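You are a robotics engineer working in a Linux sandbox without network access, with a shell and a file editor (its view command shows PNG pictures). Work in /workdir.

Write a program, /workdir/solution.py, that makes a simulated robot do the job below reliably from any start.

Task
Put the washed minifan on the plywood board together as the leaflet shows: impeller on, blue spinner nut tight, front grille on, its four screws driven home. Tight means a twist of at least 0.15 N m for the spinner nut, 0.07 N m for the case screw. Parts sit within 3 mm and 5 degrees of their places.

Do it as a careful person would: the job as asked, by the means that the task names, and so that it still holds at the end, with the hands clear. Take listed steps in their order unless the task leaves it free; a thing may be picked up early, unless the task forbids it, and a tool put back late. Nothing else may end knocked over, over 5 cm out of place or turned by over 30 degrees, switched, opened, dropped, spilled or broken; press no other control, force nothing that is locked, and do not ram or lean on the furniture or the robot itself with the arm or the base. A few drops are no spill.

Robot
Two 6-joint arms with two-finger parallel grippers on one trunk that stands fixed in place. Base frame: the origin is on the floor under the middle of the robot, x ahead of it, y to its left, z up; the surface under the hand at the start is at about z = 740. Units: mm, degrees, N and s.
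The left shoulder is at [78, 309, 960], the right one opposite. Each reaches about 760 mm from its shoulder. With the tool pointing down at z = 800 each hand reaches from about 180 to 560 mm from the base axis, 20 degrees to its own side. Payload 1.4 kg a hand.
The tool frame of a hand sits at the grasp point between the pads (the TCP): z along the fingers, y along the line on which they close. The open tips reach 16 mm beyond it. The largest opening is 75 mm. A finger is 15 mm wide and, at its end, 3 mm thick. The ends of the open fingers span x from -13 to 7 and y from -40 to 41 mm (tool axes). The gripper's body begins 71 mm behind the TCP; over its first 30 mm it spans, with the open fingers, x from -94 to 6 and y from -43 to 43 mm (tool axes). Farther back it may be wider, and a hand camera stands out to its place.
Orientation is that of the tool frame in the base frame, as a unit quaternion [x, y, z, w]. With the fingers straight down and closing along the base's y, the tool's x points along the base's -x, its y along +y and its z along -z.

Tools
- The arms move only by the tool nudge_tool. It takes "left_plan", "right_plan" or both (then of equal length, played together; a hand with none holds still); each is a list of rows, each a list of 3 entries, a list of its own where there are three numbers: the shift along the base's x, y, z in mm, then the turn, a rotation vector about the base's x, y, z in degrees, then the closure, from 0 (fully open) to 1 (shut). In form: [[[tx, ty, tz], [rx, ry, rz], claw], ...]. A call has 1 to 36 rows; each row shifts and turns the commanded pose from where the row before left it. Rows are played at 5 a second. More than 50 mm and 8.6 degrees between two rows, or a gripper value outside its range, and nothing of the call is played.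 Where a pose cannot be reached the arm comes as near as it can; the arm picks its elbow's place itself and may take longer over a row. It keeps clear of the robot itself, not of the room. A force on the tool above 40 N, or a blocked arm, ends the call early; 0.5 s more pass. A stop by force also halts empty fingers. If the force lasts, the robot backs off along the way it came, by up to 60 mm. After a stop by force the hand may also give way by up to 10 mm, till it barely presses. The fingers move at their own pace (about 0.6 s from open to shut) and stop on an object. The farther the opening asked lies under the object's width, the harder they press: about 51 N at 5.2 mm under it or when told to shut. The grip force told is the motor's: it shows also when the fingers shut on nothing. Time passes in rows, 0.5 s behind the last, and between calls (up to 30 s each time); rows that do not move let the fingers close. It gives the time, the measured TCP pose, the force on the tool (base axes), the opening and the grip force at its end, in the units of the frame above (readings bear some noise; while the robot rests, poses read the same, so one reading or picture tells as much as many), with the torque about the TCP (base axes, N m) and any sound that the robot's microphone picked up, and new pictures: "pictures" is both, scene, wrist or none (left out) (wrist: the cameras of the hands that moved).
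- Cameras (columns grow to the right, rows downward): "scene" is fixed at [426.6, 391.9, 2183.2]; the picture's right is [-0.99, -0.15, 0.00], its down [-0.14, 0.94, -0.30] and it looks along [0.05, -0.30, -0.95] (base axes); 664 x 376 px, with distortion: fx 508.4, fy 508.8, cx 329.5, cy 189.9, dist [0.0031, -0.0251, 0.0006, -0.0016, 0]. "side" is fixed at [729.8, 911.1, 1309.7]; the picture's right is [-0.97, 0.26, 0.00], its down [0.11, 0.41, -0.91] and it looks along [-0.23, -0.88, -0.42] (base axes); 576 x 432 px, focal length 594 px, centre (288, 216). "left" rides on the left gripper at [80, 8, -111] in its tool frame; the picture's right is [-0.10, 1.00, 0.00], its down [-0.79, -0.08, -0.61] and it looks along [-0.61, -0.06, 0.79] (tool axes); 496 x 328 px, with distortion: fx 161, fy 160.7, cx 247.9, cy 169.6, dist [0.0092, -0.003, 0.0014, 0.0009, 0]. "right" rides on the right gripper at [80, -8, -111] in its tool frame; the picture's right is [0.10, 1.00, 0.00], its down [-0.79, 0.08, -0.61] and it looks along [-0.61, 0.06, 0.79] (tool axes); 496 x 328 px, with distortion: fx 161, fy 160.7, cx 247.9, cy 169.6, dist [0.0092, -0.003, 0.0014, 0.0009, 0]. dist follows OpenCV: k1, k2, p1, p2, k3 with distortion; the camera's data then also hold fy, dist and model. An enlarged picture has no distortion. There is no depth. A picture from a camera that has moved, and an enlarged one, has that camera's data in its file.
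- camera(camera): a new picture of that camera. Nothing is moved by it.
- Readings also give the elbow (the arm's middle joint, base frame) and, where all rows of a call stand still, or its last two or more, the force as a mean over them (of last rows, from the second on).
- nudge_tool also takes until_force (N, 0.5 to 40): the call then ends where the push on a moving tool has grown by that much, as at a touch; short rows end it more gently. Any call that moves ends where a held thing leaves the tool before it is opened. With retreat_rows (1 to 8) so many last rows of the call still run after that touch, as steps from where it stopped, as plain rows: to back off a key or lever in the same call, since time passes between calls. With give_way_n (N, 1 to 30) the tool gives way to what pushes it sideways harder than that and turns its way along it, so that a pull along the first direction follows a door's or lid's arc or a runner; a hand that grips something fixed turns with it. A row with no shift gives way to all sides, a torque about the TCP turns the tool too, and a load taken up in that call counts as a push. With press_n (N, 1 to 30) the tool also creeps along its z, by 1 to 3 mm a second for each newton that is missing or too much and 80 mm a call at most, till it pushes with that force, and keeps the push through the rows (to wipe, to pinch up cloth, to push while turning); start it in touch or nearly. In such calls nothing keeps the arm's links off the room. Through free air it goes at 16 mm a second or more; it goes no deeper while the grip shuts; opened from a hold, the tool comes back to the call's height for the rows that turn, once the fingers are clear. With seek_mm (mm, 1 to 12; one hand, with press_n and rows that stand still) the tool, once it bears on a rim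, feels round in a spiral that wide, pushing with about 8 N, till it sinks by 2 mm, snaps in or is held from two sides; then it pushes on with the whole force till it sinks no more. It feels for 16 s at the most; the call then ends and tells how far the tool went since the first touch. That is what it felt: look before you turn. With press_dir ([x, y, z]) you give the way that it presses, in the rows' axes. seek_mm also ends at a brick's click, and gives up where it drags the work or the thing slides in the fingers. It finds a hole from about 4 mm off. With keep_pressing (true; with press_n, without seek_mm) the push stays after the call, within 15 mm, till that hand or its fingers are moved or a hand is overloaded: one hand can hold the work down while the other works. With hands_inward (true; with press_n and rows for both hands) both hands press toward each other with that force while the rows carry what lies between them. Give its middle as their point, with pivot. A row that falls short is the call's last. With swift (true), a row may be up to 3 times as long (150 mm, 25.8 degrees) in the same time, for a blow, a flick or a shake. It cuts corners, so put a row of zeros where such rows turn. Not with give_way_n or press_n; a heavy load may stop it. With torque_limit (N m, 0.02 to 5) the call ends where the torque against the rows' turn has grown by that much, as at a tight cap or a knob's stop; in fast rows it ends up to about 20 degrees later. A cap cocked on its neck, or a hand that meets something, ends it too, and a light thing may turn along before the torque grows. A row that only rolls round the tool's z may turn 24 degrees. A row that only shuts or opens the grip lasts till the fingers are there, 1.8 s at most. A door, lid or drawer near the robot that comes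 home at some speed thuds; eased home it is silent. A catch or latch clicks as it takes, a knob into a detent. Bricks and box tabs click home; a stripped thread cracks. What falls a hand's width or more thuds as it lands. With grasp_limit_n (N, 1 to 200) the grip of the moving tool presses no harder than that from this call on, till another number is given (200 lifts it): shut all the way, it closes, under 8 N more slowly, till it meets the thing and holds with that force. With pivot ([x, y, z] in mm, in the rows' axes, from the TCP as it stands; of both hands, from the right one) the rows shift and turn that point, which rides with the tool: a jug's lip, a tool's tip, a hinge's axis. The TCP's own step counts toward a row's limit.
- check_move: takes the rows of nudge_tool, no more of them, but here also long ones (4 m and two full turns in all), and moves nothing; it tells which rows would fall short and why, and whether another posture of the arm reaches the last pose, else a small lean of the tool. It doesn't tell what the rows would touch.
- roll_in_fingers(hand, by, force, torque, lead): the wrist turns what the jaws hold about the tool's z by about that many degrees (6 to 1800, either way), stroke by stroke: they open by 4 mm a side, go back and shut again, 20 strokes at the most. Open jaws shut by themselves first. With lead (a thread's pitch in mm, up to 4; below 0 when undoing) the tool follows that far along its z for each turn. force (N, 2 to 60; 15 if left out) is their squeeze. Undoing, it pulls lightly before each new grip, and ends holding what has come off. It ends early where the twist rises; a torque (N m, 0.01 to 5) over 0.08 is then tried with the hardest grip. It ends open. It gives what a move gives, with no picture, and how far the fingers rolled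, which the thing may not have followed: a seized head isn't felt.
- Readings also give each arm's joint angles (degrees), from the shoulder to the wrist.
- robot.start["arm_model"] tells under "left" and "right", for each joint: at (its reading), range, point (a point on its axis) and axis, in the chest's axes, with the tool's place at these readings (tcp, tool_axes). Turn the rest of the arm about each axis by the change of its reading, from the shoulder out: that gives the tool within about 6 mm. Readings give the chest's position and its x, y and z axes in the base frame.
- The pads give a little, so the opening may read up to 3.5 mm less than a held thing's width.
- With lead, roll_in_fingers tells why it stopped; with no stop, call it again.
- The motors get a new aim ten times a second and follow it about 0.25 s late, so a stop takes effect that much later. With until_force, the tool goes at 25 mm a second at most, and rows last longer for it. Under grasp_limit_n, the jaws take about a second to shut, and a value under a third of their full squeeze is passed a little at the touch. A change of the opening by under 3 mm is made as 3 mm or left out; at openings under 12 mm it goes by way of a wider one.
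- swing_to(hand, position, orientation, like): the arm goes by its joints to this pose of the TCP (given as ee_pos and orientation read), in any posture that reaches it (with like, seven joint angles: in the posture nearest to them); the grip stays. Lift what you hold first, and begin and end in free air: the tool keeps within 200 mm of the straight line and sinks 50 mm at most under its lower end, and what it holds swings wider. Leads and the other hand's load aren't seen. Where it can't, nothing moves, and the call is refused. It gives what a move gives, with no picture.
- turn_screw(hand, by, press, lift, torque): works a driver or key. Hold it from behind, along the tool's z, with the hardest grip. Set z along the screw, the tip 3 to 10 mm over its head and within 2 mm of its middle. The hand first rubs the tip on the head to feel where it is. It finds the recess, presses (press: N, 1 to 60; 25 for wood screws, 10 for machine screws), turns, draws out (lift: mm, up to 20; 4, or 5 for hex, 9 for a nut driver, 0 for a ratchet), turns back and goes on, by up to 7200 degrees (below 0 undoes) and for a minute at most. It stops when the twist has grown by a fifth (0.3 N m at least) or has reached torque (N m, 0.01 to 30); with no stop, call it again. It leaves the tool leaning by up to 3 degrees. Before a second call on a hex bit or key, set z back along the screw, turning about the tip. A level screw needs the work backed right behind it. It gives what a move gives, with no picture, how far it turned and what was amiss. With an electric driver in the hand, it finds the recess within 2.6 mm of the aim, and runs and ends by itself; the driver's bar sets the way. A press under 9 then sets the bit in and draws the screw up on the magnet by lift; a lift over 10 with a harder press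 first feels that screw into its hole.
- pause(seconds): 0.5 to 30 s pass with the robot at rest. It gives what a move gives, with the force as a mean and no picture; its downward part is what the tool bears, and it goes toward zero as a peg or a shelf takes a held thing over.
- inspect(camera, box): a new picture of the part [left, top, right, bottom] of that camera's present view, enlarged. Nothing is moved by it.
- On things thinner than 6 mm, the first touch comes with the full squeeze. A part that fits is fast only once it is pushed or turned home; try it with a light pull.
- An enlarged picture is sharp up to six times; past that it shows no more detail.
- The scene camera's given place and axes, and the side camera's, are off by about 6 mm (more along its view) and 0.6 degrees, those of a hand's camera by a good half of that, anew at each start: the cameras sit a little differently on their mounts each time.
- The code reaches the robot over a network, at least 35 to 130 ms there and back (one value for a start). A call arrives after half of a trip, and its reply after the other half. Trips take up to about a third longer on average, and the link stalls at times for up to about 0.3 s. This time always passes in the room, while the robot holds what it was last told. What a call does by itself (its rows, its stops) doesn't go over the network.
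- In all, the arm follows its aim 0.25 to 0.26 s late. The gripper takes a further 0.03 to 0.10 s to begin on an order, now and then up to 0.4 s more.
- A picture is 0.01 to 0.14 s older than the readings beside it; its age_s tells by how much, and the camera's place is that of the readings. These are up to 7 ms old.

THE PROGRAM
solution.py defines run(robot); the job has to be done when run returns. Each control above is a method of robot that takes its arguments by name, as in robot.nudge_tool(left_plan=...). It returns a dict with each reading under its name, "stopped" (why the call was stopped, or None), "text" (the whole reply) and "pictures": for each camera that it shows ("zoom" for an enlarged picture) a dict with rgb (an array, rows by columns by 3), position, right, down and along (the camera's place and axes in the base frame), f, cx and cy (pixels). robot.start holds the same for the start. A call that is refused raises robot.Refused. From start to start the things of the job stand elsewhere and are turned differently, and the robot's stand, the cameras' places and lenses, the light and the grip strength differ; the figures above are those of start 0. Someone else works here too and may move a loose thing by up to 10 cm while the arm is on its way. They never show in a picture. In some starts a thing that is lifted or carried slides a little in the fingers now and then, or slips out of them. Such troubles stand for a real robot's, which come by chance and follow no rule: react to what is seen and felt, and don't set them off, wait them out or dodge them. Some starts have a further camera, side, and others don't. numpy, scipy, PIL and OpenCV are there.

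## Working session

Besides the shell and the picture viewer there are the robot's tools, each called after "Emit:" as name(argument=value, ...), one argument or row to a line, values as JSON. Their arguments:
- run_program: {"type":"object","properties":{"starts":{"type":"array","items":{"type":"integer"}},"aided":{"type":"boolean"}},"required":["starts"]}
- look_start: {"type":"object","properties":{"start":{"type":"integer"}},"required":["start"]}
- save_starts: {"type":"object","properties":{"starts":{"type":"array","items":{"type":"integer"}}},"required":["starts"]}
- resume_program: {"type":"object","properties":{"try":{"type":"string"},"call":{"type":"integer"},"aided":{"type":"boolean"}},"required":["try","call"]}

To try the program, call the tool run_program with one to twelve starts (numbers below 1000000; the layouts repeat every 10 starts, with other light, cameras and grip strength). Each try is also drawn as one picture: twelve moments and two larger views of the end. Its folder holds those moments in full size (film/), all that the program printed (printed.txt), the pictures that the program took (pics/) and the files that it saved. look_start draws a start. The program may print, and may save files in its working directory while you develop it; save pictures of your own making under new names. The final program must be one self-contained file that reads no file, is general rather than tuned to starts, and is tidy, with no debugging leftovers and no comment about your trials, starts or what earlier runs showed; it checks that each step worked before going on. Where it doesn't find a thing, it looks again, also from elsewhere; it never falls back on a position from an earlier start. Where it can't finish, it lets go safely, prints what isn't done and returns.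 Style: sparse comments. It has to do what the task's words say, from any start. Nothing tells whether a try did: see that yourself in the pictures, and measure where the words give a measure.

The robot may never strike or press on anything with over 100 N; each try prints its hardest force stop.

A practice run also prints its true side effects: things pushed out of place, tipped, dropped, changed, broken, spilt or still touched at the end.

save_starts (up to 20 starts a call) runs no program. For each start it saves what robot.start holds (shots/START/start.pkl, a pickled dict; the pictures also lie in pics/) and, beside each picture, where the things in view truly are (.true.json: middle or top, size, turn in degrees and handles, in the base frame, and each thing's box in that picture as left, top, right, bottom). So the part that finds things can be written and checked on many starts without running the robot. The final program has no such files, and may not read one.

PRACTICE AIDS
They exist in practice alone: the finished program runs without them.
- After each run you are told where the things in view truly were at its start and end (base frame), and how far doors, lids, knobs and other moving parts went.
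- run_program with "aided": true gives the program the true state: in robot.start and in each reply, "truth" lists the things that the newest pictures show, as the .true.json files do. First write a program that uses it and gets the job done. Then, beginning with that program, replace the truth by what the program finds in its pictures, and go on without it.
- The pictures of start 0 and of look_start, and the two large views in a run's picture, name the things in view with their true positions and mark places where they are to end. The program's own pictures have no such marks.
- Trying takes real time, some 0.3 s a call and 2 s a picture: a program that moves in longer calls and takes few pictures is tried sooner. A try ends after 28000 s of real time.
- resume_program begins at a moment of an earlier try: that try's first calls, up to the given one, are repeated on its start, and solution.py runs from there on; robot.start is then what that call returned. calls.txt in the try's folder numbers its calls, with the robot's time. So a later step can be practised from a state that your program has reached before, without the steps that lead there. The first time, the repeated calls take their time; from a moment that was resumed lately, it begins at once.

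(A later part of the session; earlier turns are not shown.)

```bash
cd /workdir && cat src/i_drive.py src/j_run.py; cat dev/sil.py
```

```text
# ---------------------------------------------------------------- driving
# The wrist cannot stand over the long driver, so the hand holds it from the side and swings round the screw.

HOVER, SCREW_PITCH, PUSH, SCREW_TWIST = 4.5, 0.7, 10, 0.22
STEPS = np.array([-45, -15, 15, 45])
DRIVING_GRIP = lying_grip(DRIVER, 180, DRIVER_LEAN - 90)


class Drive(Guided):
    """The screwdriver at work on one screw. Heights are the tip's over the head."""

    def __init__(self, hand, eye, hole, height):
        super().__init__(hand, eye, DRIVER, hole, height)
        self.leads, self.top = np.full(len(STEPS), -0.5), self.spot.copy()

    def sight_tip(self):
        """From where the eye is: its ray, the top of the screw's head and the driver's pose, in the fan's frame."""
        shot = self.eye.shot(at(self.seen, self.hole + 60 * Z), 60)
        for wider in (1, 3):
            doubt = carried(wider ** 2 * spread(4, 4, 3, 2, 2, 0.1), shift(z=-DRIVER_REACH))
            tip = Fit(shot, driver_tip, self.seen @ self.tip(), doubt, 18 * wider)
            if tip.score > 0.58:
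                break
        shot.hide(at(tip.pose, [p + z * Z for p in circle(3.5) for z in (2, 40)]))
        top = Fit(shot, head_on_ear, self.seen @ pose(self.spot - SCREW * Z), spread(1.5, 1.5, 2, 0.5, 0.5, 0.1), 6)
        if top.score < 0.48 or tip.score < 0.55:
            return None
        top, tip, camera = (inv(self.seen) @ T for T in (top.pose, tip.pose, shot.camera))
        return unit(tip[:3, 3] - camera[:3, 3]), at(top, SCREW * Z), tip

    def aim(self):
        """Measures from two sides how the driver stands over the screw, and where the top of its head is."""
        rays, tops, tips = zip(self.sight_from(FRONT_VIEWS), self.sight_from(SIDE_VIEWS))
        axis = unit(np.cross(*(np.cross(ray, T[:3, 2]) for ray, T in zip(rays, tips))))
        self.correct(rays, [T[:3, 3] - top for T, top in zip(tips, tops)], 20, axis * np.sign(axis[2]))
        self.top = crossing(rays, tops)

    def shifted(self):
        """Whether the driver has swung or slid so far in the fingers that it needs a new grip."""
        return (abs(offset(DRIVER.rest, DRIVING_GRIP(DRIVER.rest) @ self.held)[:3]) > (25, 25, 13)).any()

    def laying(self, place):
        """The wrist leans no farther than it did to take the driver, and the board swings that back in the fingers."""
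        T = DRIVING_GRIP(place)
        T = pose(at(place, DRIVER.grip) - at(T @ self.held, DRIVER.grip)) @ T
        return min(T, super().laying(place), key=lambda T: T[2, 2])

    def descent(self):
        return [self.goal(HOVER + z, 45) for z in (5, 2, 0.5, 0)]

    def hover(self):
        """Brings the tip over the recess: the arm tells its height, and one picture the rest. False if that won't do."""
        for _ in range(4):
            ray, top, tip = self.sight_tip() or self.sight_from(SIDE_VIEWS)
            if self.correct([ray], [tip[:3, 3] - top], (2, 1, 0.3)) > 3.5:
                break
            self.hand.catch_up(0.6)
            if norm(self.place()[:2]) < 1.4:
                return True
            self.hand.move(self.goal(HOVER + 5, 45), *self.descent())
        return False

    def pressed(self, T, share):
        return self.hand.pushing(T, self.held[:3, 3], -share * PUSH * Z)

    def seated(self, swing, share=1.0):
        lead = np.interp(swing, STEPS, self.leads) * unit(self.ahead(swing) - Z)
        return self.pressed(self.goal(-3 * share, swing, share * lead), share)

    def ease(self):
        """Learns from the tipping moment in the fingers how far to lead the tip, so that it is pushed straight down."""
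        tipping = self.hand.moment @ self.hand.pose[:3, 1] + 0.03
        self.leads = np.clip(self.leads - 3 * tipping * (STEPS < self.swing() + 25), -7, 4)

    def land(self):
        """Sets the tip into the recess and presses on it. Returns how high it then stands."""
        self.hand.move(self.goal(2, 45), self.goal(0, 45), *(self.seated(45, share) for share in (0.1, 0.4, 1)))
        return self.place()[2]

    def turn(self, end, **how):
        self.hand.move(*arc(8, self.swing(), end, self.seated), pace=(30, 8.5), **how)
        self.ease()

    def stroke(self):
        """A quarter turn in steps. True if the screw has come tight."""
        self.ease()
        for end in STEPS[-2::-1]:
            self.turn(end)
            if self.hand.twist > 0.13:
                return self.draw_tight(self.turn, SCREW_TWIST)
        return False

    def lift(self, *onward):
        """Draws the tip out of the recess and swings back."""
        swing, place = self.swing(), self.place()
        out = self.pressed(self.goal(0, swing, place), 0.4), self.goal(2, swing, place), self.goal(5, swing, place * (X + Y))
        self.hand.move(*out, *arc(19, swing - 1, 45, lambda a: self.goal(12, a)), *onward, pace=(50, 20), swift=True)

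    def strokes(self, count):
        """Turns the screw on for as long as the tip lands as deep as before. True once it is tight."""
        self.hand.catch_up(1)
        self.hand.move(self.goal(12, 45), *self.descent(), grasp_limit_n=200)
        lowest, highest = -6.5, 1
        for left in reversed(range(count)):
            if not self.hover():
                break
            z = self.land()
            landed = lowest < z < highest
            tight = landed and self.stroke()
            self.spot[2] = max(self.spot[2] - landed * SCREW_PITCH / 4, HEAD_HOME)
            if tight or not landed or not left:
                self.lift()
                return tight
            lowest, highest = z - 1.8, z + 1.3
            self.lift(*self.descent())
        self.hand.move(self.goal(12, 45))
        return False

    def idles(self):
        """Whether the screw has been turned and turned without going down."""
        return self.spot[2] <= HEAD_HOME and self.top[2] > HEAD_LOOSE - 0.5

    def run_down(self):
        """Drives the screw, with the driver measured anew every few strokes. True once it is tight and home."""
        self.hand.travel(self.goal(18, 45), -RIM_HEIGHT)
        self.aim()
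        tight = 0
        for _ in range(14):
            tight = tight + 1 if self.strokes(8) else 0
            self.aim()
            if tight and self.top[2] < HEAD_HOME + 1.4 * tight:
                return True
            if tight > 1 or self.shifted() or self.idles():
                break
        return False


def fetch_driver(hand):
    if not any(take_lying(hand, DRIVER, search(hand, DRIVER), DRIVING_GRIP) for _ in range(6)):
        raise Failed("the screwdriver could not be picked up")


def drive_screw(hand, eye, hole):
    """Drives one screw, with a new grip on the driver where the old one fails. A screw that does not bite is set anew."""
    height = HEAD_LOOSE
    for _ in range(7):
        if not hand.load:
            fetch_driver(hand)
        hand.load = drive = Drive(hand, eye, hole, height)
        with suppress(Failed):
            if drive.run_down():
                return eye.park()
        eye.park()
        drive.lay()
        height = drive.spot[2]
        if drive.idles():
            height = HEAD_LOOSE
            reset_screw(hand, eye, hole, drive.top)
    raise Failed("a screw does not go home")


def drive_screws(hand, eye):
    for hole in HOLES[[2, 0, 3, 1]]:
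        drive_screw(hand, eye, hole)


def return_driver(hand):
    """Lays the screwdriver where it was first taken from."""
    home = hand.homes.get(DRIVER.name)
    for _ in range(4):
        if home is None:
            return
        seen = search(hand, DRIVER)
        miss = inv(hand.board @ home) @ seen
        if norm(at(miss, DRIVER.middle) - DRIVER.middle) < 18 and between(miss[:3, 2], Z) < 12:
            return
        move_lying(hand, DRIVER, seen, [home])
    raise Failed("the screwdriver is not back in its place")


# ---------------------------------------------------------------- the job

def restore_board(hand):
    """The screwdriver goes back first, unless its place is out of reach till the board is back."""
    with suppress(Failed):
        return_driver(hand)
    empty(hand)
    return_board(hand)


def run(robot):
    left, right = Hand(robot, "left"), Hand(robot, "right")
    work = [("board in reach", draw_board, left, right), ("impeller on", put_impeller, right),
            ("spinner nut tight", put_nut, left), ("grille on", put_grille, left, right),
            ("screws in", put_screws, right, left), ("screws driven home", drive_screws, right, left)]
    clearing = [("left hand empty", empty, left), ("left hand clear", left.park), ("right hand empty", empty, right),
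                ("board back", restore_board, right), ("screwdriver back", return_driver, right), ("right hand clear", right.park)]

    def succeeds(name, step, *hands):
        try:
            step(*hands)
        except (Failed, robot.Refused) as trouble:
            print(f"Not done: {name} ({trouble}).")
            return False
        print(f"Done: {name}.")
        return True

    while work and succeeds(*work.pop(0)):
        pass
    for name, *_ in work:
        print(f"Not done: {name}.")
    for step in clearing:
        succeeds(*step)
exec(open('/workdir/dev/vz.py').read())
items=pickle.load(open('/tmp/screws.pkl','rb'))
G=lambda a,s: cv2.GaussianBlur(a,(0,0),s)
def features(shot,mm):
    r,g,b=np.moveaxis(shot.rgb+10,2,0)
    L=np.log(r+g+b); tint=np.log(G(b,1)/G(r,1))
    small=lambda a: cv2.resize(a,None,fx=.25,fy=.25,interpolation=cv2.INTER_AREA)
    rough=G(abs(G(L,.7)-G(L,1.6)),1.2)
    return tint,rough
def evidence(shot,c,mm,P=(.16,.018)):
    tint,rough=features(shot,mm); n=int(25*mm); u,v=np.clip(c.astype(int),0,(495,327))
    win=np.s_[max(v-n,0):v+n,max(u-n,0):u+n]; free=shot.free[win]>0
    if not free.any(): return 0*tint
    e=np.maximum(tint-np.median(tint[win][free]),0)/P[0]+(rough-np.median(rough[win][free]))/P[1]*.5
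    return np.tanh(np.maximum(e,0)**2)*shot.free
def crop(im,c,n,size=100):
    return cv2.resize(cv2.getRectSubPix(np.ascontiguousarray(im).astype(np.uint8),(n,n),tuple(map(float,c))),(size,size),interpolation=cv2.INTER_AREA)
def metal(shot,c,mm,P=(.2,.045)):
    r,g,b=np.moveaxis(shot.rgb+10,2,0)
    L=np.log(r+g+b); tint=np.log(G(b,1)/G(r,1)); rough=G(abs(G(L,.7)-G(L,1.6)),1.2)
    v,u=np.indices(L.shape); near=(np.hypot(u-c[0],v-c[1])<25*mm)&(shot.free>0)
    if not near.any(): return 0*L
    e=np.maximum(tint-np.median(tint[near]),0)/P[0]+(rough-np.median(rough[near]))/P[1]
    return np.tanh(np.maximum(e,0)**2)*shot.free
GROW=[.3]; RING=[3]
def cover(shot,E,T,near):
    mid=at(T,9.5*Z); c=shot.pixel(mid); mm=shot.f/shot.local(mid)[2]; n=int(16*mm)
    k=np.zeros((2,2*n+1,2*n+1),np.float32)
    for m,more in zip(k,(GROW[0],RING[0])):
        for radius,zs in ((2.5,(.3-more,SCREW-1)),(4.5,(SCREW-4.6-more,SCREW-.4+more))):
            px=shot.pixel(at(T,[p+z*Z for p in circle(radius+more) for z in zs]))-c+n
            cv2.fillConvexPoly(m,cv2.convexHull(np.round(px).astype(np.int32)),1)
    f=lambda a,m: cv2.filter2D(a.astype(np.float32),-1,m,borderType=cv2.BORDER_CONSTANT)
    s=f(E,k[0])/(np.maximum(f(shot.free,k[0]),.7*k[0].sum())+f(E,k[1]-k[0]))*near
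    _,best,_,px=cv2.minMaxLoc(s)
    return best,pose(shot.on_plane(px,np.eye(4),mid[2])-mid)@T
RESTS=[('L',spin(a)@LYING_SCREW.rest) for a in range(0,360,15)]+[('U',np.eye(4)),('D',UPTURNED_SCREW.rest)]
def find(shot,B,p):
    c=shot.pixel(p); mm=shot.f/shot.local(p)[2]; E=metal(shot,c,mm); v,u=np.indices(E.shape); near=np.hypot(u-c[0],v-c[1])<16*mm
    q=at(inv(B),p); place=B@shift(q[0],q[1],-RIM_HEIGHT)
    res=[(*cover(shot,E,place@R,near),name) for name,R in RESTS]
    return sorted(res,key=lambda r:-r[0])
def draw(shot,T,s=1):
    im=cv2.resize(np.ascontiguousarray(shot.rgb[...,::-1]).astype(np.uint8),None,fx=s,fy=s,interpolation=cv2.INTER_CUBIC)
    for radius,zs in ((2.5,(0,SCREW-4.6)),(4.5,(SCREW-4.6,SCREW-.4))):
        px=(shot.pixel(at(T,[p+z*Z for p in circle(radius) for z in zs]))+.5)*s-.5
        cv2.polylines(im,[cv2.convexHull(np.round(px*16).astype(np.int32))],True,(255,0,255),1,cv2.LINE_AA,4)
    return im
```

```bash
cd /workdir && cat dev/mk.sh dev/hooks.py dev/watch.py dev/e40.py dev/e41.py dev/vz.py dev/ed.py
```

```text
#!/bin/bash
cd /workdir; cat src/*.py dev/hooks.py "$@" > solution.py; python3 -m py_compile solution.py


# ======== development only
import pickle, time, sys
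np.set_printoptions(precision=2, suppress=True, linewidth=190)
_log = None; _n = [0]; _t0 = time.time()
def log(*a):
    global _log
    _log = _log or open('log.txt', 'w')
    print(*a, file=_log, flush=True)
class Spy:
    def __init__(s, r): s.r = r; s.n = 0; s.last = r.start
    def __getattr__(s, k):
        f = getattr(s.r, k)
        if not callable(f) or k == 'Refused': return f
        def g(**kw):
            o = f(**kw); s.n += 1; s.last = o
            if k == 'check_move' and 'fall short' in o['text']: log('   check', s.n, len(list(kw.values())[0]), o['text'][:170].replace('\n', ' '))
            return o
        return g
def truth(o):
    th = {}
    for t in o.get('truth', []): th.setdefault(t['name'], []).append(t)
    return th
_move = Hand.move
def _lmove(s, *a, **k):
    r = _move(s, *a, **k); o = s.reply; b = inv(s.board) @ s.pose
    log('#%d %s t%.1f %s at' % (s.robot.n, sys._getframe(1).f_code.co_name, o['time'], s.side[0]), b[:3, 3], 'err', s.reading[:3, 3] - s.aim[:3, 3], rotvec(s.reading @ inv(s.aim)),
        'F', s.force, 'M', o[s.side + '_moment'], 'gap', s.gap, o[s.side + '_grasp_force'], r or '', note(o))
    return r
Hand.move = _lmove
_fit = Fit.__init__
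def _lfit(s, shot, model, guess, doubt, tries=4):
    t = time.time(); _fit(s, shot, model, guess, doubt, tries); _n[0] += 1
    name = 'f%03d_%s' % (_n[0], model.__name__.strip('<>'))
    log('   ', name, 'score %.2f n %d' % (s.score, s.count), 'off', offset(guess, s.pose), '%.1fs' % (time.time() - t))
    pickle.dump(dict(rgb=cv2.imencode('.png', shot.rgb.astype(np.uint8))[1], free=cv2.imencode('.png', shot.free)[1], f=shot.f, centre=shot.centre, camera=shot.camera, guess=guess, doubt=doubt, tries=tries,
                     pose=s.pose, score=s.score, information=s.information, meta=getattr(shot, 'meta', None), model=model.__name__, pixel=Edges(shot, model, s.pose).pixel), open(name + '.pkl', 'wb'))
Fit.__init__ = _lfit
def keep(shot, name):
    pickle.dump(dict(rgb=cv2.imencode('.png', shot.rgb.astype(np.uint8))[1], free=cv2.imencode('.png', shot.free)[1], f=shot.f, centre=shot.centre, camera=shot.camera, meta=getattr(shot, 'meta', None)), open(name + '.pkl', 'wb'))
def true_board(o):
    t = truth(o).get('fan board'); return t and (t[0]['centre'], t[0]['yaw'])
def note(o):
    return ' | '.join(l for l in o['text'].split('\n') if not l.startswith(('left_', 'right_', 'time:', 'chest', 'truth', 'left joints', 'right joints')) and l.strip())[:330]
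import base64, zlib
def checkpoint(robot, name, hands, **more):
    st = {h.side: {k: v for k, v in h.__dict__.items() if k not in ('robot', 'reply', 'wide', 'claw_')} for h in hands}
    for h in hands: st[h.side]['wide'] = (h.wide.f, h.wide.centre, h.wide.free.shape)
    pickle.dump(dict(call=robot.n, hands=st, more=more), open('ck_%s.pkl' % name, 'wb')); log('CHECKPOINT', name, robot.n)
def restore(robot):
    d = pickle.loads(base64.b64decode(STATE)); hs = []; robot.n = d['call']
    for side in ('left', 'right'):
        h = Hand.__new__(Hand); h.__dict__.update(d['hands'][side]); h.robot = robot; f, c, sh = h.wide
        h.wide = Shot(dict(rgb=np.zeros(sh + (3,)), f=f, cx=c[0], cy=c[1]), np.eye(4)); h.reply = robot.start; hs.append(h)
    return hs[0], hs[1], d['more']
def tell(robot, *names):
    for t in robot.last.get('truth', []):
        if t['name'] in names: log('      TRUE', t['name'], t['centre'], t['yaw'], t['tilt'], t['foot_top_z'])
def snap(hand, name, point, radius):
    s = hand.shot(point, radius); keep(s, name); return s
_shot = Hand.shot
def _lshot(s, *a, **k):
    r = _shot(s, *a, **k); o = s.robot.last; z = o['pictures']['zoom']
    r.meta = dict(side=s.side, base=s.base, joints=s.joints, bias=s.bias, mount=s.mount, board=s.board, gap=s.gap, aim=s.aim, q7=s.reply[s.side + '_joint angles'], nominal=Shot(z).camera, hand=s.pose)
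    return r
Hand.shot = _lshot
def which(robot):
    return {(427, 392, 2183): 0, (-199, 170, 1553): 1, (663, -369, 1670): 2, (495, -937, 1241): 3, (-372, 214, 1212): 4, (483, 953, 1227): 5, (186, 120, 1801): 6, (109, -720, 1111): 7, (-183, 270, 1545): 8, (190, -966, 1233): 9, (894, 807, 1130): 10, (702, 894, 1215): 11, (316, 79, 1820): 12, (515, -924, 1279): 13, (636, 1013, 1180): 14, (-556, -30, 1401): 15, (118, -960, 1170): 16, (244, -753, 1199): 17, (-376, 247, 1176): 18, (355, -676, 1396): 19}.get(tuple(round(x) for x in robot.start['pictures']['scene']['position']), -1)
def wrapf(name, show, owner=None):
    f = getattr(owner, name) if owner else globals()[name]
    def g(*a, **k):
        try: r = f(*a, **k)
        except Failed as e: log('>>', name, 'FAILED', e); raise
        try: log('>>', name, *show(r, *a, **k))
        except Exception as e: log('>> showerr', name, repr(e))
        return r
    g.__name__ = name
    setattr(owner, name, g) if owner else globals().__setitem__(name, g)
LAST = {}
_getattr = Spy.__getattr__
def _ga(s, k):
    f = _getattr(s, k)
    if k not in ('inspect', 'camera'): return f
    def g(**kw):
        o = f(**kw); LAST.update(truth(o)); return o
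    return g
Spy.__getattr__ = _ga
def tr(*names): return [(n[:9], [(t['centre'], t['yaw'], t['tilt']) for t in LAST.get(n, [])]) for n in names]
def trs(p): return [(t['centre'], t['yaw'], t['tilt']) for t in LAST.get('case screw', []) if norm((np.array(t['centre']) - p)[:2]) < 25]
TRUE = {'impeller': 'fan impeller', 'spinner nut': 'spinner nut', 'grille': 'front grille', 'screw': 'case screw', 'screwdriver': 'cross screwdriver'}
now = lambda h: 't%.0f' % h.robot.last.get('time', h.reply['time'])
wrapf('slide_board', lambda r, h, way: (now(h), way, h.board[:3, 3], heading(h.board[:3, 0]), tr('motor cage')))
wrapf('calibrate', lambda r, h: (now(h), h.side, h.bias, h.board[:3, 3], tr('motor cage')))
wrapf('search', lambda r, h, p, *f: (now(h), p.name, at(r, p.middle), 'on board', at(inv(h.board) @ r, p.middle), heading(r[:3, 2]), tr(TRUE[p.name])))
wrapf('take', lambda r, h, p, *a: (now(h), p.name, r, h.gap, h.load and h.load.held[:3, 3]))
wrapf('set_on', lambda r, s, *a: (now(s.hand), s.part.name, r, s.place(), 'tilt', between((s.hand.pose @ s.held)[:3, 2], Z)), Load)
wrapf('in_hand', lambda r, s: (s.part.name, r, s.held[:3, 3], s.held[:3, 2]), Load)
wrapf('lay', lambda r, s, *a: (now(s.hand), s.part.name), Load)
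wrapf('draw_tight', lambda r, s, *a: (now(s.hand), r, s.swing(), s.hand.twist, s.place()), Load)
wrapf('run_nut_down', lambda r, s: (now(s.hand), r, s.place()))
wrapf('on_shaft', lambda r, h, p, z: (now(h), p.name, r[1], r[0] is not None and offset(h.board @ shift(z=z), r[0]), tr(TRUE[p.name], 'motor cage')))
wrapf('on_cage', lambda r, h: (now(h), r[1], r[0] is not None and offset(h.board, r[0]), tr('front grille', 'motor cage')))
wrapf('find_heads', lambda r, h: (now(h), [(None if t is None else t - k, trs(at(h.board, k))) for k, t in (h.shot() and r).items()]))
wrapf('aim', lambda r, s: (now(s.hand), s.hole[:2], 'top %.2f spot %.2f' % (s.top[2], s.spot[2]), s.place(), 'tilt %.1f' % between(s.tip()[:3, 2], Z), s.held[:3, 3], trs(at(s.hand.board, s.hole))), Drive)
wrapf('sight_tip', lambda r, s: (r and (r[1] - s.spot, r[2][:3, 3] - r[1] - s.place()), trs(at(s.hand.board, s.hole))), Drive)
wrapf('land', lambda r, s: (now(s.hand), s.place(), s.hand.force[2], s.hand.twist), Drive)
wrapf('turn', lambda r, s, *a, **k: ('%.0f' % s.swing(), s.place(), 'leads', s.leads, 'tip %.2f' % (s.hand.moment @ s.hand.pose[:3, 1]), 'tw', s.hand.twist, s.hand.force[2], s.hand.gap, s.hand.reply[s.hand.side + '_grasp_force']), Drive)
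def rel(s):
    c = (LAST.get('motor cage') or LAST.get('front grille'))[0]; y = heading(s.hand.board[:3, 0]); B = pose((*c['centre'][:2], 841), rot(Z * (y + wrap(c['yaw'] - y, 90))))
    return [(at(inv(B), t['centre']) - s.hole, t['yaw'], t['tilt']) for t in LAST.get('case screw', []) if norm((at(inv(B), t['centre']) - s.hole)[:2]) < 25]
wrapf('find_tip', lambda r, s, h, fan: (h.side, r and (r[0], r[1][:3, 3] - s.spot, r[1][:3, 2]), 'arm', s.place(), 'TRUE', rel(s)), Insertion)
wrapf('correct', lambda r, s, *a: ('%.2f' % r, s.place(), s.held[:3, 3], s.held[:3, 2]), Guided)
wrapf('hover', lambda r, s, *a: (now(s.hand), s.place()), Insertion)
wrapf('feel_in', lambda r, s, *a: (now(s.hand), s.place(), s.hand.force), Insertion)
_feel = Insertion.feel_in
def _lfeel(s, *a):
    s.hand.shot(at(s.frame, s.spot), 20)
    try: log('>> landed', s.place(), s.hand.force, rel(s))
    except Exception: log('>> landed', s.place(), s.hand.force)
    return _feel(s, *a)
Insertion.feel_in = _lfeel
wrapf('set_in', lambda r, s: (now(s.hand), r, s.hole[:2], s.place(), s.hand.force, s.hand.shot() and rel(s)), Insertion)
wrapf('stand_screw', lambda r, h, e, hole: (now(h), r, h.shot() and trs(at(h.board, hole))))
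wrapf('strokes', lambda r, s, n: (now(s.hand), r), Drive)
wrapf('drive_screw', lambda r, h, e, hole: (now(h), hole, trs(at(h.board, hole))))
for _k in ('draw_board', 'put_impeller', 'put_nut', 'put_grille', 'put_screws', 'drive_screws', 'return_driver', 'return_board'):
    wrapf(_k, lambda r, *h: (now(h[0]), 'call', h[0].robot.n))
_run = run
_run = run
_travel = Hand.travel
def _dtravel(s, goal, height=80, gap=None):
    if s.robot.last.get('time', 0) > LIMIT[0]: LIMIT[0] += 300; raise s.robot.Refused('time')
    return _travel(s, goal, height, gap)
Hand.travel = _dtravel
_ground = Ground.__init__
def _kground(s, shot, frame, z, *a):
    _ground(s, shot, frame, z, *a); _n[0] += 1; keep(shot, 'g%03d_%d' % (_n[0], z))
Ground.__init__ = _kground
LIMIT = [2750]
def run(robot):
    _run(Spy(robot))
_run = run
DROPS = {}
_travel = Hand.travel
RNG = [None]
def _dtravel(s, goal, height=80, gap=None):
    rng = RNG[0]
    if s.robot.last.get('time', 0) > LIMIT[0]: LIMIT[0] += 200; raise s.robot.Refused('time')
    if s.load and DROPS.get(s.load.part.name) and sys._getframe(1).f_code.co_name != 'lay':
        DROPS[s.load.part.name] -= 1; part = s.load.part
        s.aim = s.reading; r = s.route(goal, height); where = [at(inv(s.board) @ T @ s.load.held, part.middle) for T in r]
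        R = {'screw': 8, 'spinner nut': 18, 'impeller': 75, 'grille': 115}[part.name]
        ok = [k for k, p in enumerate(where) if norm(p[:2]) > 105 + R and np.linalg.norm((HOLES - p)[:, :2], axis=1).min() > 26 + R] or [0]
        k = ok[int(len(ok) * rng.random() ** .6)]; T = r[k] @ pose(R=rot(rng.normal(0, 5, 3)))
        rows, s.aim = s.rows(r[:k] + [T], (30, 8)); rows = rows[:36]
        for j in range(max(len(rows) - 1, 0), len(rows)): rows[j] = [rows[j][0], rows[j][1], 1 - (part.width + 12) / 75]
        s.take(s.robot.nudge_tool(**{s.side + '_plan': rows})); s.aim = s.reading; s.move(gap=0, rest=3)
        snap(s, 'drop_%d' % s.robot.n, None, 0)
        log('>> DROPPED', part.name, where[k], [(at(inv(s.board), t['centre']), t['tilt']) for t in LAST.get(TRUE[part.name], []) if part.name != 'screw' or t['centre'][2] < 771 or t['tilt'] > 10])
        return 'left the tool'
    return _travel(s, goal, height, gap)
Hand.travel = _dtravel
_ground = Ground.__init__
def _kground(s, shot, frame, z, *a):
    _ground(s, shot, frame, z, *a); _n[0] += 1; keep(shot, 'g%03d_%d' % (_n[0], z))
Ground.__init__ = _kground
LIMIT = [1000]
def run(robot):
    robot = Spy(robot); RNG[0] = np.random.default_rng(int(abs(sum(robot.start['pictures']['scene']['position'])) * 10))
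    left, right = Hand(robot, "left"), Hand(robot, "right")
    def attempt(f, *a):
        try: f(*a); return True
        except Failed as e: print('failed', f.__name__, e); return False
    def nuts():
        calibrate(left)
        for _ in range(5):
            DROPS['spinner nut'] = 1; load = pick(left, NUT, (-45, 45)); load.set_on(12, 4, -3.5, NUT_START, 45); load.lay()
        search(left, NUT)
    def screw(hole, holder):
        DROPS['screw'] = 2; put_screw(right, left, np.array(hole), iter([holder]))
    try:
        draw_board(left, right)
        DROPS['impeller'] = 2; attempt(put_impeller, right); empty(right); right.park()
        attempt(nuts); empty(left)
        DROPS['grille'] = 1
        if attempt(put_grille, left, right):
            inspect_fan(right)
            for hole, holder in zip(farthest_first(right, HOLES), farthest_first(right, HOLDERS)):
                attempt(screw, hole, holder); empty(right)
    except robot.Refused as e: print('refused', e)
    DROPS.clear(); empty(left); left.park(); empty(right); attempt(return_board, right); right.park()
import sys,json,pickle,glob,os,time
sys.path.insert(0,'/workdir/dev')
from mont import mont
for f in sorted(glob.glob('/workdir/src/*.py')): exec(compile(open(f).read(),f,'exec'))
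np.set_printoptions(precision=2,suppress=True,linewidth=170)
def overlay(shot,items,s=1.5,gamma=1):
    im=np.ascontiguousarray((255*(shot.rgb[...,::-1]/255)**gamma).astype(np.uint8)); im[shot.free==0]//=2
    im=cv2.resize(im,None,fx=s,fy=s,interpolation=cv2.INTER_CUBIC)
    for (model,T),col in zip(items,[(255,0,255),(255,255,0),(0,0,255)]):
        for u,v in (Edges(shot,model,T).pixel+.5)*s-.5: cv2.circle(im,(int(u*16),int(v*16)),14,col,-1,cv2.LINE_AA,4)
    return im
def marks(shot,model,T,s=3,gamma=1,crop=None,tone=None):
    im=np.ascontiguousarray((255*(shot.rgb[...,::-1]/255)**gamma).astype(np.uint8))
    if tone: im=cv2.cvtColor(cv2.normalize(shot.tone(tone),None,0,255,cv2.NORM_MINMAX).astype(np.uint8),cv2.COLOR_GRAY2BGR)
    im[shot.free==0]//=2
    im=cv2.resize(im,None,fx=s,fy=s,interpolation=cv2.INTER_CUBIC); e=Edges(shot,model,T)
    if len(e.points)<1: return im
    a,f,g=e.nearest(shot,2)
    for (u,v),k,w in zip((e.pixel+.5)*s-.5,f,a): cv2.circle(im,(int(u*16),int(v*16)),20,(0,0,255) if not k else (0,200,0) if abs(w)<.8 else (255,0,255),-1,cv2.LINE_AA,4)
    if crop is not None:
        lo=np.maximum((e.pixel.min(0)-crop)*s,0).astype(int); hi=((e.pixel.max(0)+crop)*s).astype(int); im=im[lo[1]:hi[1],lo[0]:hi[0]]
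    return np.ascontiguousarray(im)
def diagnose(items,model,reach=2.5):
    """items: (shot,T). per call site in the model: share found, median offset px and mm"""
    import inspect, collections
    acc=collections.defaultdict(list)
    for shot,T in items:
        o=Outline(at(inv(T),shot.camera[:3,3])); sites=[]; add=o.add
        def spy(*a,**k):
            f=sys._getframe(1)
            while 'b_vision' in f.f_code.co_filename: f=f.f_back
            sites.append((f.f_code.co_filename,f.f_lineno)); add(*a,**k)
        o.add=spy; model(o)
        for site,part in zip(sites,o.parts):
            if len(part[0])==0: continue
            e=Edges(shot,lambda q:q.parts.append(part),T)
            if len(e.points)==0: continue
            a,f,g=e.nearest(shot,reach); d=shot.local(at(T,e.points))[:,2]/shot.f
            acc[site]+=list(zip(a,f,g,a*d))
    import linecache
    for site,v in sorted(acc.items()):
        v=np.array(v); k=v[:,1]>0
        if k.any(): print('%4d found %.2f px %5.2f mm %5.2f mad %.2f con %.2f |'%(len(v),k.mean(),np.median(v[k,0]),np.median(v[k,3]),np.median(abs(v[k,0]-np.median(v[k,0]))),np.median(v[k,2])),linecache.getline(*site).strip()[:80])
def load(f):
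    d=pickle.load(open(f,'rb')); s=Shot(dict(rgb=cv2.imdecode(d['rgb'],1),f=d['f'],cx=d['centre'][0],cy=d['centre'][1]),d['camera']); s.free=cv2.imdecode(d['free'],0); return s,d
def picture(f,s=1,gamma=.8,dots=True):
    shot,d=load(f); im=np.ascontiguousarray((255*(shot.rgb[...,::-1]/255)**gamma).astype(np.uint8))
    im=cv2.resize(im,None,fx=s,fy=s,interpolation=cv2.INTER_CUBIC if s>=1 else cv2.INTER_AREA)
    if dots:
        for u,v in (d.get('pixel',np.zeros((0,2)))+.5)*s-.5: cv2.circle(im,(int(u*16),int(v*16)),12,(255,0,255),-1,cv2.LINE_AA,4)
    cv2.putText(im,f.split('start')[-1][:-4]+' %.2f'%d.get('score',0),(4,14),0,.45,(255,255,0),1,cv2.LINE_AA)
    return im
def hand_from(meta, fan=None):
    h=Hand.__new__(Hand); h.side=meta['side']; h.base=meta['base']; h.joints=meta['joints']; h.bias=meta['bias']; h.mount=meta['mount']; h.board=meta['board']; h.gap=meta['gap']; h.aim=meta['aim']
    h.fan=fan or grille; h.load=None; h.homes={}; h.can=lambda *g: min(map(h.room,g))>=2
    return h
def sub(p,*pairs):
    p='/workdir/'+p; s=open(p).read()
    for a,b in pairs:
        assert s.count(a)==1,(p,a,s.count(a))
        s=s.replace(a,b)
    open(p,'w').write(s)
def cut(p,a,b,new):
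    p='/workdir/'+p; s=open(p).read(); i=s.index(a); j=s.index(b,i) if b else len(s); open(p,'w').write(s[:i]+new+s[j:])
```

```bash
cd /workdir && cat dev/mock.py; cat dev/t95.py dev/t96.py dev/t98.py dev/cover.py
```

```text
import sys,glob,pickle,json,time,traceback
for f in sorted(glob.glob('/workdir/src/*.py')): exec(compile(open(f).read(),f,'exec'))
np.set_printoptions(precision=1,suppress=True,linewidth=170)
class Refused(Exception): pass
class Thing:
    def __init__(s,part,T): s.part,s.T,s.hand,s.on,s.turns=part,T,None,None,0
class World:
    Refused=Refused
    def __init__(w,n,slip=0,catch=0,blind=0,seed=0,verbose=False):
        w.start=pickle.load(open(f'/workdir/shots/{n}/start.pkl','rb')); w.rng=np.random.default_rng(seed); w.slip,w.catch,w.blind,w.v=slip,catch,blind,verbose
        th={}
        for f in glob.glob(f'/workdir/shots/{n}/pics/*.true.json'):
            for t in json.load(open(f))['things']: th[t['name']]=t
        c=th['cross screwdriver']; w.board=pose((*c['centre'][:2],841),rot(Z*(c['yaw']-90)))@shift(-325,11); w.board0=w.board
        loc=lambda name:at(inv(w.board),th[name]['centre'])*(1,1,0)-87*Z
        w.things=[Thing(IMPELLER,pose(loc('fan impeller'))),Thing(NUT,pose(loc('spinner nut'))),Thing(GRILLE,pose(loc('front grille'))@GRILLE.rest),
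                  Thing(DRIVER,pose(loc('cross screwdriver')-55*Y)@spin(-90)@DRIVER.rest)]+[Thing(UPRIGHT_SCREW,pose(h+(STANDING-SCREW)*Z)) for h in HOLDERS]
        w.imp,w.nut,w.gr,w.dr=w.things[:4]; w.screws=w.things[4:]; w.dr0=w.board@w.dr.T
        for s in w.screws: s.on='holder'
        w.T,w.gap,w.base,w.mount,w.held,w.twist={},{},{},{},{},{}
        for s in('left','right'):
            h=Hand(w,s); w.T[s],w.gap[s],w.base[s],w.mount[s],w.held[s],w.twist[s]=h.reading,75,h.base,h.mount,None,0
        w.t=0; w.calls=0; w.pics=0; w.caught=False
    def where(w,t): return w.T[t.hand]@t.T if t.hand else w.board@t.T
    def reply(w,stopped=None,text=''):
        o=dict(stopped=stopped,text=text,time=w.t); w.calls+=1; w.t+=.1
        for s in w.T: o.update({s+'_ee_pos':w.T[s][:3,3].tolist(),s+'_orientation':Rotation.from_matrix(w.T[s][:3,:3]).as_quat().tolist(),s+'_finger_gap':w.gap[s],s+'_ft_force':[0,0,0],s+'_moment':[0,0,w.twist[s]],s+'_grasp_force':0,s+'_joint angles':[0]*7})
        return o
    def short(w,s,T):
        q=inverse(w.base[s],T)
        if norm(offset(forward(w.base[s],q),T))>1.5 or (q<LOWEST-2).any() or (q>HIGHEST+2).any(): return 'limit %s'%q
        p=at(T,HAND_HULL)
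        if off_trunk(T)<22 or ((p[:,0]<110)&(abs(p[:,1])<420)&(p[:,2]<1040)).any(): return 'trunk %s'%p[p[:,0].argmin()]
    def check_move(w,**k):
        (name,rows),=k.items(); s=name[:-5]; T=w.T[s]; assert 1<=len(rows)<=36
        if sum(norm(r[0]) for r in rows)>4000 or sum(norm(r[1]) for r in rows)>720: raise Refused('long')
        for a,b,c in rows:
            T=pose(T[:3,3]+a,rot(b)@T[:3,:3])
            if w.short(s,T): return w.reply(text='fall short')
        return w.reply()
    def say(w,*a):
        if w.v: print('  t%.0f'%w.t,*a)
    def drop(w,s,fell=False):
        t=w.held[s]; w.held[s]=None; w.twist[s]=0
        if t=='peg': return
        T=inv(w.board)@w.where(t); t.hand=None; p=T[:3,3]; yaw=heading(T[:3,0])
        if t in(w.imp,w.nut,w.gr) and norm(p[:2])<4 and not fell:
            t.on='fan'; t.T=shift(z={w.imp:IMPELLER_SEAT,w.nut:max(NUT_START-t.turns,NUT_SEAT),w.gr:0}[t])@spin(yaw)
        elif t in w.screws and not fell and T[2,2]>.95 and np.linalg.norm((HOLES-p)[:,:2],axis=1).min()<3:
            t.on='hole'; t.T=pose(HOLES[np.linalg.norm((HOLES-p)[:,:2],axis=1).argmin()]+(HEAD_LOOSE-SCREW)*Z)
            if w.rng.random()<w.catch/2: t.T=shift(4,1,4)@t.T
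        elif t in w.screws and not fell and T[2,2]>.95 and np.linalg.norm((HOLDERS-p)[:,:2],axis=1).min()<3: t.on='holder'; t.T=pose(p*(1,1,0)+(STANDING-70-SCREW)*Z)
        else:
            part=(LYING_SCREW if (w.rng.random()<.5 if fell else T[2,2]<.9) else UPTURNED_SCREW if fell and w.rng.random()<.6 else UPRIGHT_SCREW) if t in w.screws else t.part; t.on=None; m=at(T,part.middle)
            if fell:
                m=m+w.rng.normal(0,15,3); m[:2]=unit(m[:2])*max(norm(m[:2]),215 if t is w.gr else 135 if t in w.screws else 180)
            if len(part.turns)==2: yaw=w.rng.uniform(0,360) if fell else heading(T[:3,2])
            if not fell and abs(m[2]+87-at(part.rest,part.middle)[2])>6: print('   !! released in the air',part.name,m)
            t.T=pose((m[0],m[1],-87-14*(abs(m[:2])>BOARD_SIZE/2).any()))@spin(yaw)@pose(-at(part.rest,part.middle)*X)@part.rest
        w.say('fell' if fell else 'released',t.part.name,t.on,t.T[:3,3])
    def nudge_tool(w,swift=False,torque_limit=None,grasp_limit_n=None,**k):
        (name,rows),=k.items(); s=name[:-5]; json.dumps(rows,allow_nan=False); assert 1<=len(rows)<=36
        for a,b,c in rows:
            if norm(a)>50*(1+2*swift) or norm(b)>8.6*(1+2*swift) or not 0<=c<=1: traceback.print_stack(limit=5); raise Refused('row %s'%[a,b,c])
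        w.t+=.5; tw0=w.twist[s]
        for a,b,c in rows:
            w.t+=.2; old=w.T[s]; cmd=getattr(w,'cmd'+s,old); cmd=pose(cmd[:3,3]+a,rot(b)@cmd[:3,:3]); why=w.short(s,cmd)
            if why:
                print('   !! short',s,why,[f.name for f in traceback.extract_stack()[-7:-2]]); setattr(w,'cmd'+s,old); return w.reply(text='out of reach')
            setattr(w,'cmd'+s,cmd); w.T[s]=cmd; t=w.held[s]
            o='left' if s=='right' else 'right'; d=np.linalg.norm(at(cmd,np.vstack([HAND_HULL,[0,0,15]]))[:,None]-at(w.T[o],np.vstack([HAND_HULL,[0,0,15]])),axis=2).min()
            if d<50: print('   !! hands near',int(d),[f.name for f in traceback.extract_stack()[-7:-2]])
            if t=='peg': w.board=w.board@drawn((cmd[:3,3]-old[:3,3])@w.board[:3,:3]*(X+Y))
            elif t:
                p=at(inv(w.board),w.where(t)[:3,3]); floor=-1e3; sc=None
                if t is w.dr:
                    for x in w.screws:
                        if norm((x.T[:3,3]-p)[:2])<(8 if getattr(w,'inrec',0) else 3): sc=x; floor=x.T[2,3]+SCREW-1.5
                elif t in w.screws:
                    if np.linalg.norm((HOLES-p)[:,:2],axis=1).min()<8: floor=HEAD_LOOSE-SCREW+8*w.caught
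                elif norm(p[:2])<8: floor={w.imp:IMPELLER_SEAT+39*w.caught,w.nut:max(NUT_START-t.turns,NUT_SEAT)+4*w.caught,w.gr:5*w.caught}[t]
                touch=p[2]<floor; w.inrec=touch
                if touch: w.T[s]=shift(z=floor-p[2])@cmd
                if touch and sc: w.T[s]=pose(w.board[:3,:3]@((sc.T[:3,3]-p)*(X+Y)))@w.T[s]
                if p[2]>floor+6: w.caught=w.rng.random()<w.catch and t.on!='fan'
                x=sc if sc else t if t is w.nut else None; w.twist[s]=0
                if touch and x:
                    x.turns-=b[2]/360; full=5.5 if x is w.nut else 4.3/.7; w.twist[s]=min(max(x.turns-full,0)*360*.01,.5)
                    if sc: sc.T[2,3]=max(HEAD_LOOSE-.7*x.turns,HEAD_HOME)-SCREW
                    if torque_limit and w.twist[s]-tw0>torque_limit: setattr(w,'cmd'+s,w.T[s]); return w.reply('torque')
                if not touch and t.fall is not None and norm(a)>4 and p[2]>-70:
                    t.fall-=1
                    if t.fall<0: w.drop(s,True); w.gap[s]=0; return w.reply('what it held has left the tool')
            for x in w.screws:
                q=at(inv(cmd)@w.where(x),2*Z)
                if not x.hand and x.T[2,2]<-.9 and abs(abs(q[1])-w.gap[s]/2-3)<3 and norm(q[::2]-(0,10))<10:
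                    x.T=pose(x.T[:3,3]-SCREW*Z)@spin(heading((cmd[:3,3]-old[:3,3])@w.board[:3,:3])+180)@shift(-8)@LYING_SCREW.rest; print('   tipped')
            want=75*(1-c)
            if t:
                if want>w.gap[s]+1: w.drop(s,t!='peg' and 'dtravel' in sys._getframe(1).f_code.co_name); w.gap[s]=want
            else:
                if want<w.gap[s]-1:
                    q=at(inv(cmd)@w.board,PEG-6*Z)
                    if norm(q-(0,0,10))<10 and want<17: w.held[s]='peg'; want=17
                    for x in w.things:
                        q=at(inv(cmd)@w.where(x),x.part.grip)
                        if not x.hand and abs(q[1])<5 and norm(q-(0,0,10))<12 and want<x.part.width<w.gap[s]:
                            x.T=inv(cmd)@w.where(x); x.hand=s; w.held[s]=x; want=x.part.width-1.5; w.caught=False
                            x.fall=w.rng.integers(2,25) if w.rng.random()<w.slip and x.on!='fan' else None
                            if x.on!='fan': w.say('grasped',x.part.name,q)
                w.gap[s]=want
        return w.reply()
    def inspect(w,camera,box):
        P=w.start['pictures'][camera]; C=w.T[camera]@w.mount[camera]; w.pics+=1; w.t+=.25
        assert 0<=box[0]<box[2]<=496 and 0<=box[1]<box[3]<=328,box
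        k=496/(box[2]-box[0]); im=np.zeros((int((box[3]-box[1])*k),496,3),np.uint8); im[:]=(190,150,100)
        d=dict(rgb=im,position=C[:3,3],right=C[:3,0],down=C[:3,1],along=C[:3,2],f=P['f']*k,cx=(P['cx']-box[0])*k,cy=(P['cy']-box[1])*k); sh=Shot(d)
        def paint(T,r,z0,z1,col):
            p=at(T,[q+z*Z for q in circle(r) for z in(z0,z1)])
            if sh.local(p)[:,2].min()>10: cv2.fillConvexPoly(im,cv2.convexHull(np.clip(sh.pixel(p),-3e3,3e3).astype(np.int32)),col)
        paint(w.board,90,-50,0,(220,200,30)); paint(w.where(w.gr),105,5,15,(220,200,30)); paint(w.where(w.imp),52,15,25,(220,220,220)); paint(w.where(w.nut),14,0,19,(20,60,200)); paint(w.where(w.dr),16,127,190,(30,30,30))
        for s in w.screws: paint(w.where(s),3.2,0,18,(150,150,150))
        o=w.reply(); o['pictures']=dict(zoom=d); return o
Hand.pushing=lambda s,T,p,f:pose(f/3)@T
class Fit:
    def __init__(s,shot,model,guess,doubt,tries=4):
        assert doubt.shape==(6,6) and np.isfinite(doubt).all(); w=W
        c={cage:[w.board] if w.gr.on!='fan' else [],holders:[w.board],open_fingers:[guess],grille:[w.where(w.gr)],impeller:[w.where(w.imp)],nut:[w.where(w.nut)],driver_tip:[w.where(w.dr)],screwdriver:[w.where(w.dr)],
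           head_on_ear:[w.where(x) for x in w.screws if x.on=='hole'],fallen_screw:[w.where(x) for x in w.screws],screw_on_head:[w.where(x) for x in w.screws],screw_over_ear:[w.where(x) for x in w.screws],ear:[w.board@pose(h,rot(Z*heading(h))) for h in HOLES],screw_in_holder:[w.where(x) for x in w.screws if x.on=='holder']}[model]
        s.pose,s.score,s.count,s.information=guess,.2,len(Edges(shot,model,guess).points),np.linalg.inv(spread(.5,.2))
        for T in c:
            a=offset(T,guess)[5]
            if model in(cage,grille): T=T@spin(a-wrap(a,90))
            elif model not in (holders,ear):
                for _ in range(3): T=T@spin(offset(T,guess)[5])
            x=offset(guess,T)
            if x@np.linalg.inv(doubt+spread(.5,.5))@x<20 and w.rng.random()>=w.blind:
                s.pose,s.count=T,len(Edges(shot,model,T).points); s.score=.9 if s.count>8 else 0
        if s.score<.5 or s.count<30: w.say('fit',model.__name__,s.score,s.count)
if __name__=='__main__':
    kw=eval('dict(%s)'%(sys.argv[2] if len(sys.argv)>2 else ''))
    for n in eval(sys.argv[1]):
        t0=time.time(); print('== start',n); W=World(n%20,**dict(dict(seed=n),**kw)); _p=print
        def print(*a): _p('t%.0f'%W.t,*a) if not str(a[0]).startswith('Done') else _p('%s %.0f;'%(a[0][6:-1],W.t),end=' ')
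        try: run(W)
        except Exception: traceback.print_exc()
        print=_p
        print('\n  sim %.0f s, %d calls, %d pics, cpu %.0f'%(W.t,W.calls,W.pics,time.time()-t0),'board',offset(W.board0,W.board),'driver',at(inv(W.dr0)@W.where(W.dr),DRIVER.middle)-DRIVER.middle,[round(float(t.T[2,3]),1) for t in W.things],flush=True)
exec(open('/workdir/dev/vz.py').read())
import re,hashlib
items=[];seen=set()
for lf in sorted(glob.glob('runs/0[34]*/log.txt')):
    run=os.path.dirname(lf); last=''; 
    lines=open(lf).read().split('\n')
    for i,l in enumerate(lines):
        m=re.match(r'#(\d+) (\S+)',l)
        if m: last=m[2]; n=int(m[1])
        m=re.match(r'\s+(f\d+_(fallen_screw|screw_on_head|lying_screw)) score',l)
        if not m: continue
        f=run+'/'+m[1]+'.pkl'
        if not os.path.exists(f): continue
        d=pickle.load(open(f,'rb')); h=hashlib.md5(d['rgb'].tobytes()).hexdigest()
        if h in seen:
            if d['score']>items[-1]['score']: items[-1].update(score=d['score'],pose=d['pose'])
            continue
        seen.add(h)
        if not d.get('meta'): continue
        kind='search' if d['meta']['gap']>60 else 'above' if at(inv(d['meta']['board']),d['meta']['hand'][:3,3])[2]>-55 else 'down'
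        items.append(dict(f=f,n=n,kind=kind,score=d['score'],pose=d['pose'],guess=d['guess'],line=i))
pickle.dump(items,open('/tmp/screws.pkl','wb'))
import collections; print(collections.Counter((i['f'][5:8],i['kind']) for i in items))
exec(open('/workdir/dev/vz.py').read())
items=pickle.load(open('/tmp/screws.pkl','rb'))
out=[]
for it in items:
    shot,d=load(it['f']); B=d['meta']['board']; p=at(inv(B)@it['guess'],9.5*Z); it['p']=p
    it['holder']=np.linalg.norm((HOLDERS-p)[:,:2],axis=1).min()<14
    it['onboard']=(abs(p[:2])<BOARD_SIZE/2-8).all()
pickle.dump(items,open('/tmp/screws.pkl','wb'))
import collections; print(collections.Counter((i['kind'],i['holder'],i['onboard']) for i in items))
sel=[i for i in items if i['kind']=='search' and not i['holder'] and i['onboard']]
ims=[]
for k,it in enumerate(sel):
    shot,d=load(it['f']); c=shot.pixel(at(it['guess'],9.5*Z))
    im=cv2.getRectSubPix(np.ascontiguousarray(shot.rgb[...,::-1]).astype(np.uint8),(100,100),tuple(map(float,c)))
    cv2.putText(im,str(k),(2,10),0,.35,(255,255,0),1); ims.append(im)
mont(ims,15,'v/a.png')
exec(open('/workdir/dev/sil.py').read())
sel=[i for i in items if i['kind']=='search' and not i['holder'] and i['onboard']]
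ims=[]; t=time.time()
for k,it in enumerate(sel):
    shot,d=load(it['f']); p=at(it['guess'],9.5*Z); res=find(shot,d['meta']['board'],p); s,T,name=res[0]
    other=next(r for r in res if between(r[1][:3,2],T[:3,2])>50)
    im=crop(draw(shot,T,2),2*shot.pixel(at(T,9.5*Z)),170)
    cv2.putText(im,'%d %s%.2f'%(k,name,s),(2,10),0,.38,(255,255,0),1); cv2.putText(im,'%s%.2f'%(other[2],other[0]),(2,96),0,.38,(0,0,255) if s-other[0]<.04 else (255,255,0),1); ims.append(im)
print(time.time()-t)
mont(ims,15,'v/a.png')
import sys; sys.argv=['x']
src=open('/workdir/dev/mock.py').read().split("if __name__")[0]; exec(src)
for n in (0,2):
    W=World(n); L,R=Hand(W,'left'),Hand(W,'right'); draw_board(L,R); part=LYING_SCREW
    R.can=lambda *g: min(map(R.room,g))>=2 and not any(W.short('right',T) for T in g)
    print(n)
    for y in range(100,-201,-20):
        row=''
        for x in range(-60,261,20):
            if np.hypot(x,y)<115 or np.linalg.norm(abs(np.array([x,y]))-76.1)<36: row+='  #'; continue
            ok=0
            for a in range(0,180,20):
                seen=R.board@shift(x,y,-87-14*(abs(y)>165))@spin(a)@part.rest
                ok+=any(comes_down(R,lying_grip(part,turn,lean)(seen)) for lean in (0,20,-10,35,-20,45) for turn in (0,180,30,210,-30,150))
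            row+='%3d'%ok
        print('%4d'%y,row,flush=True)
```

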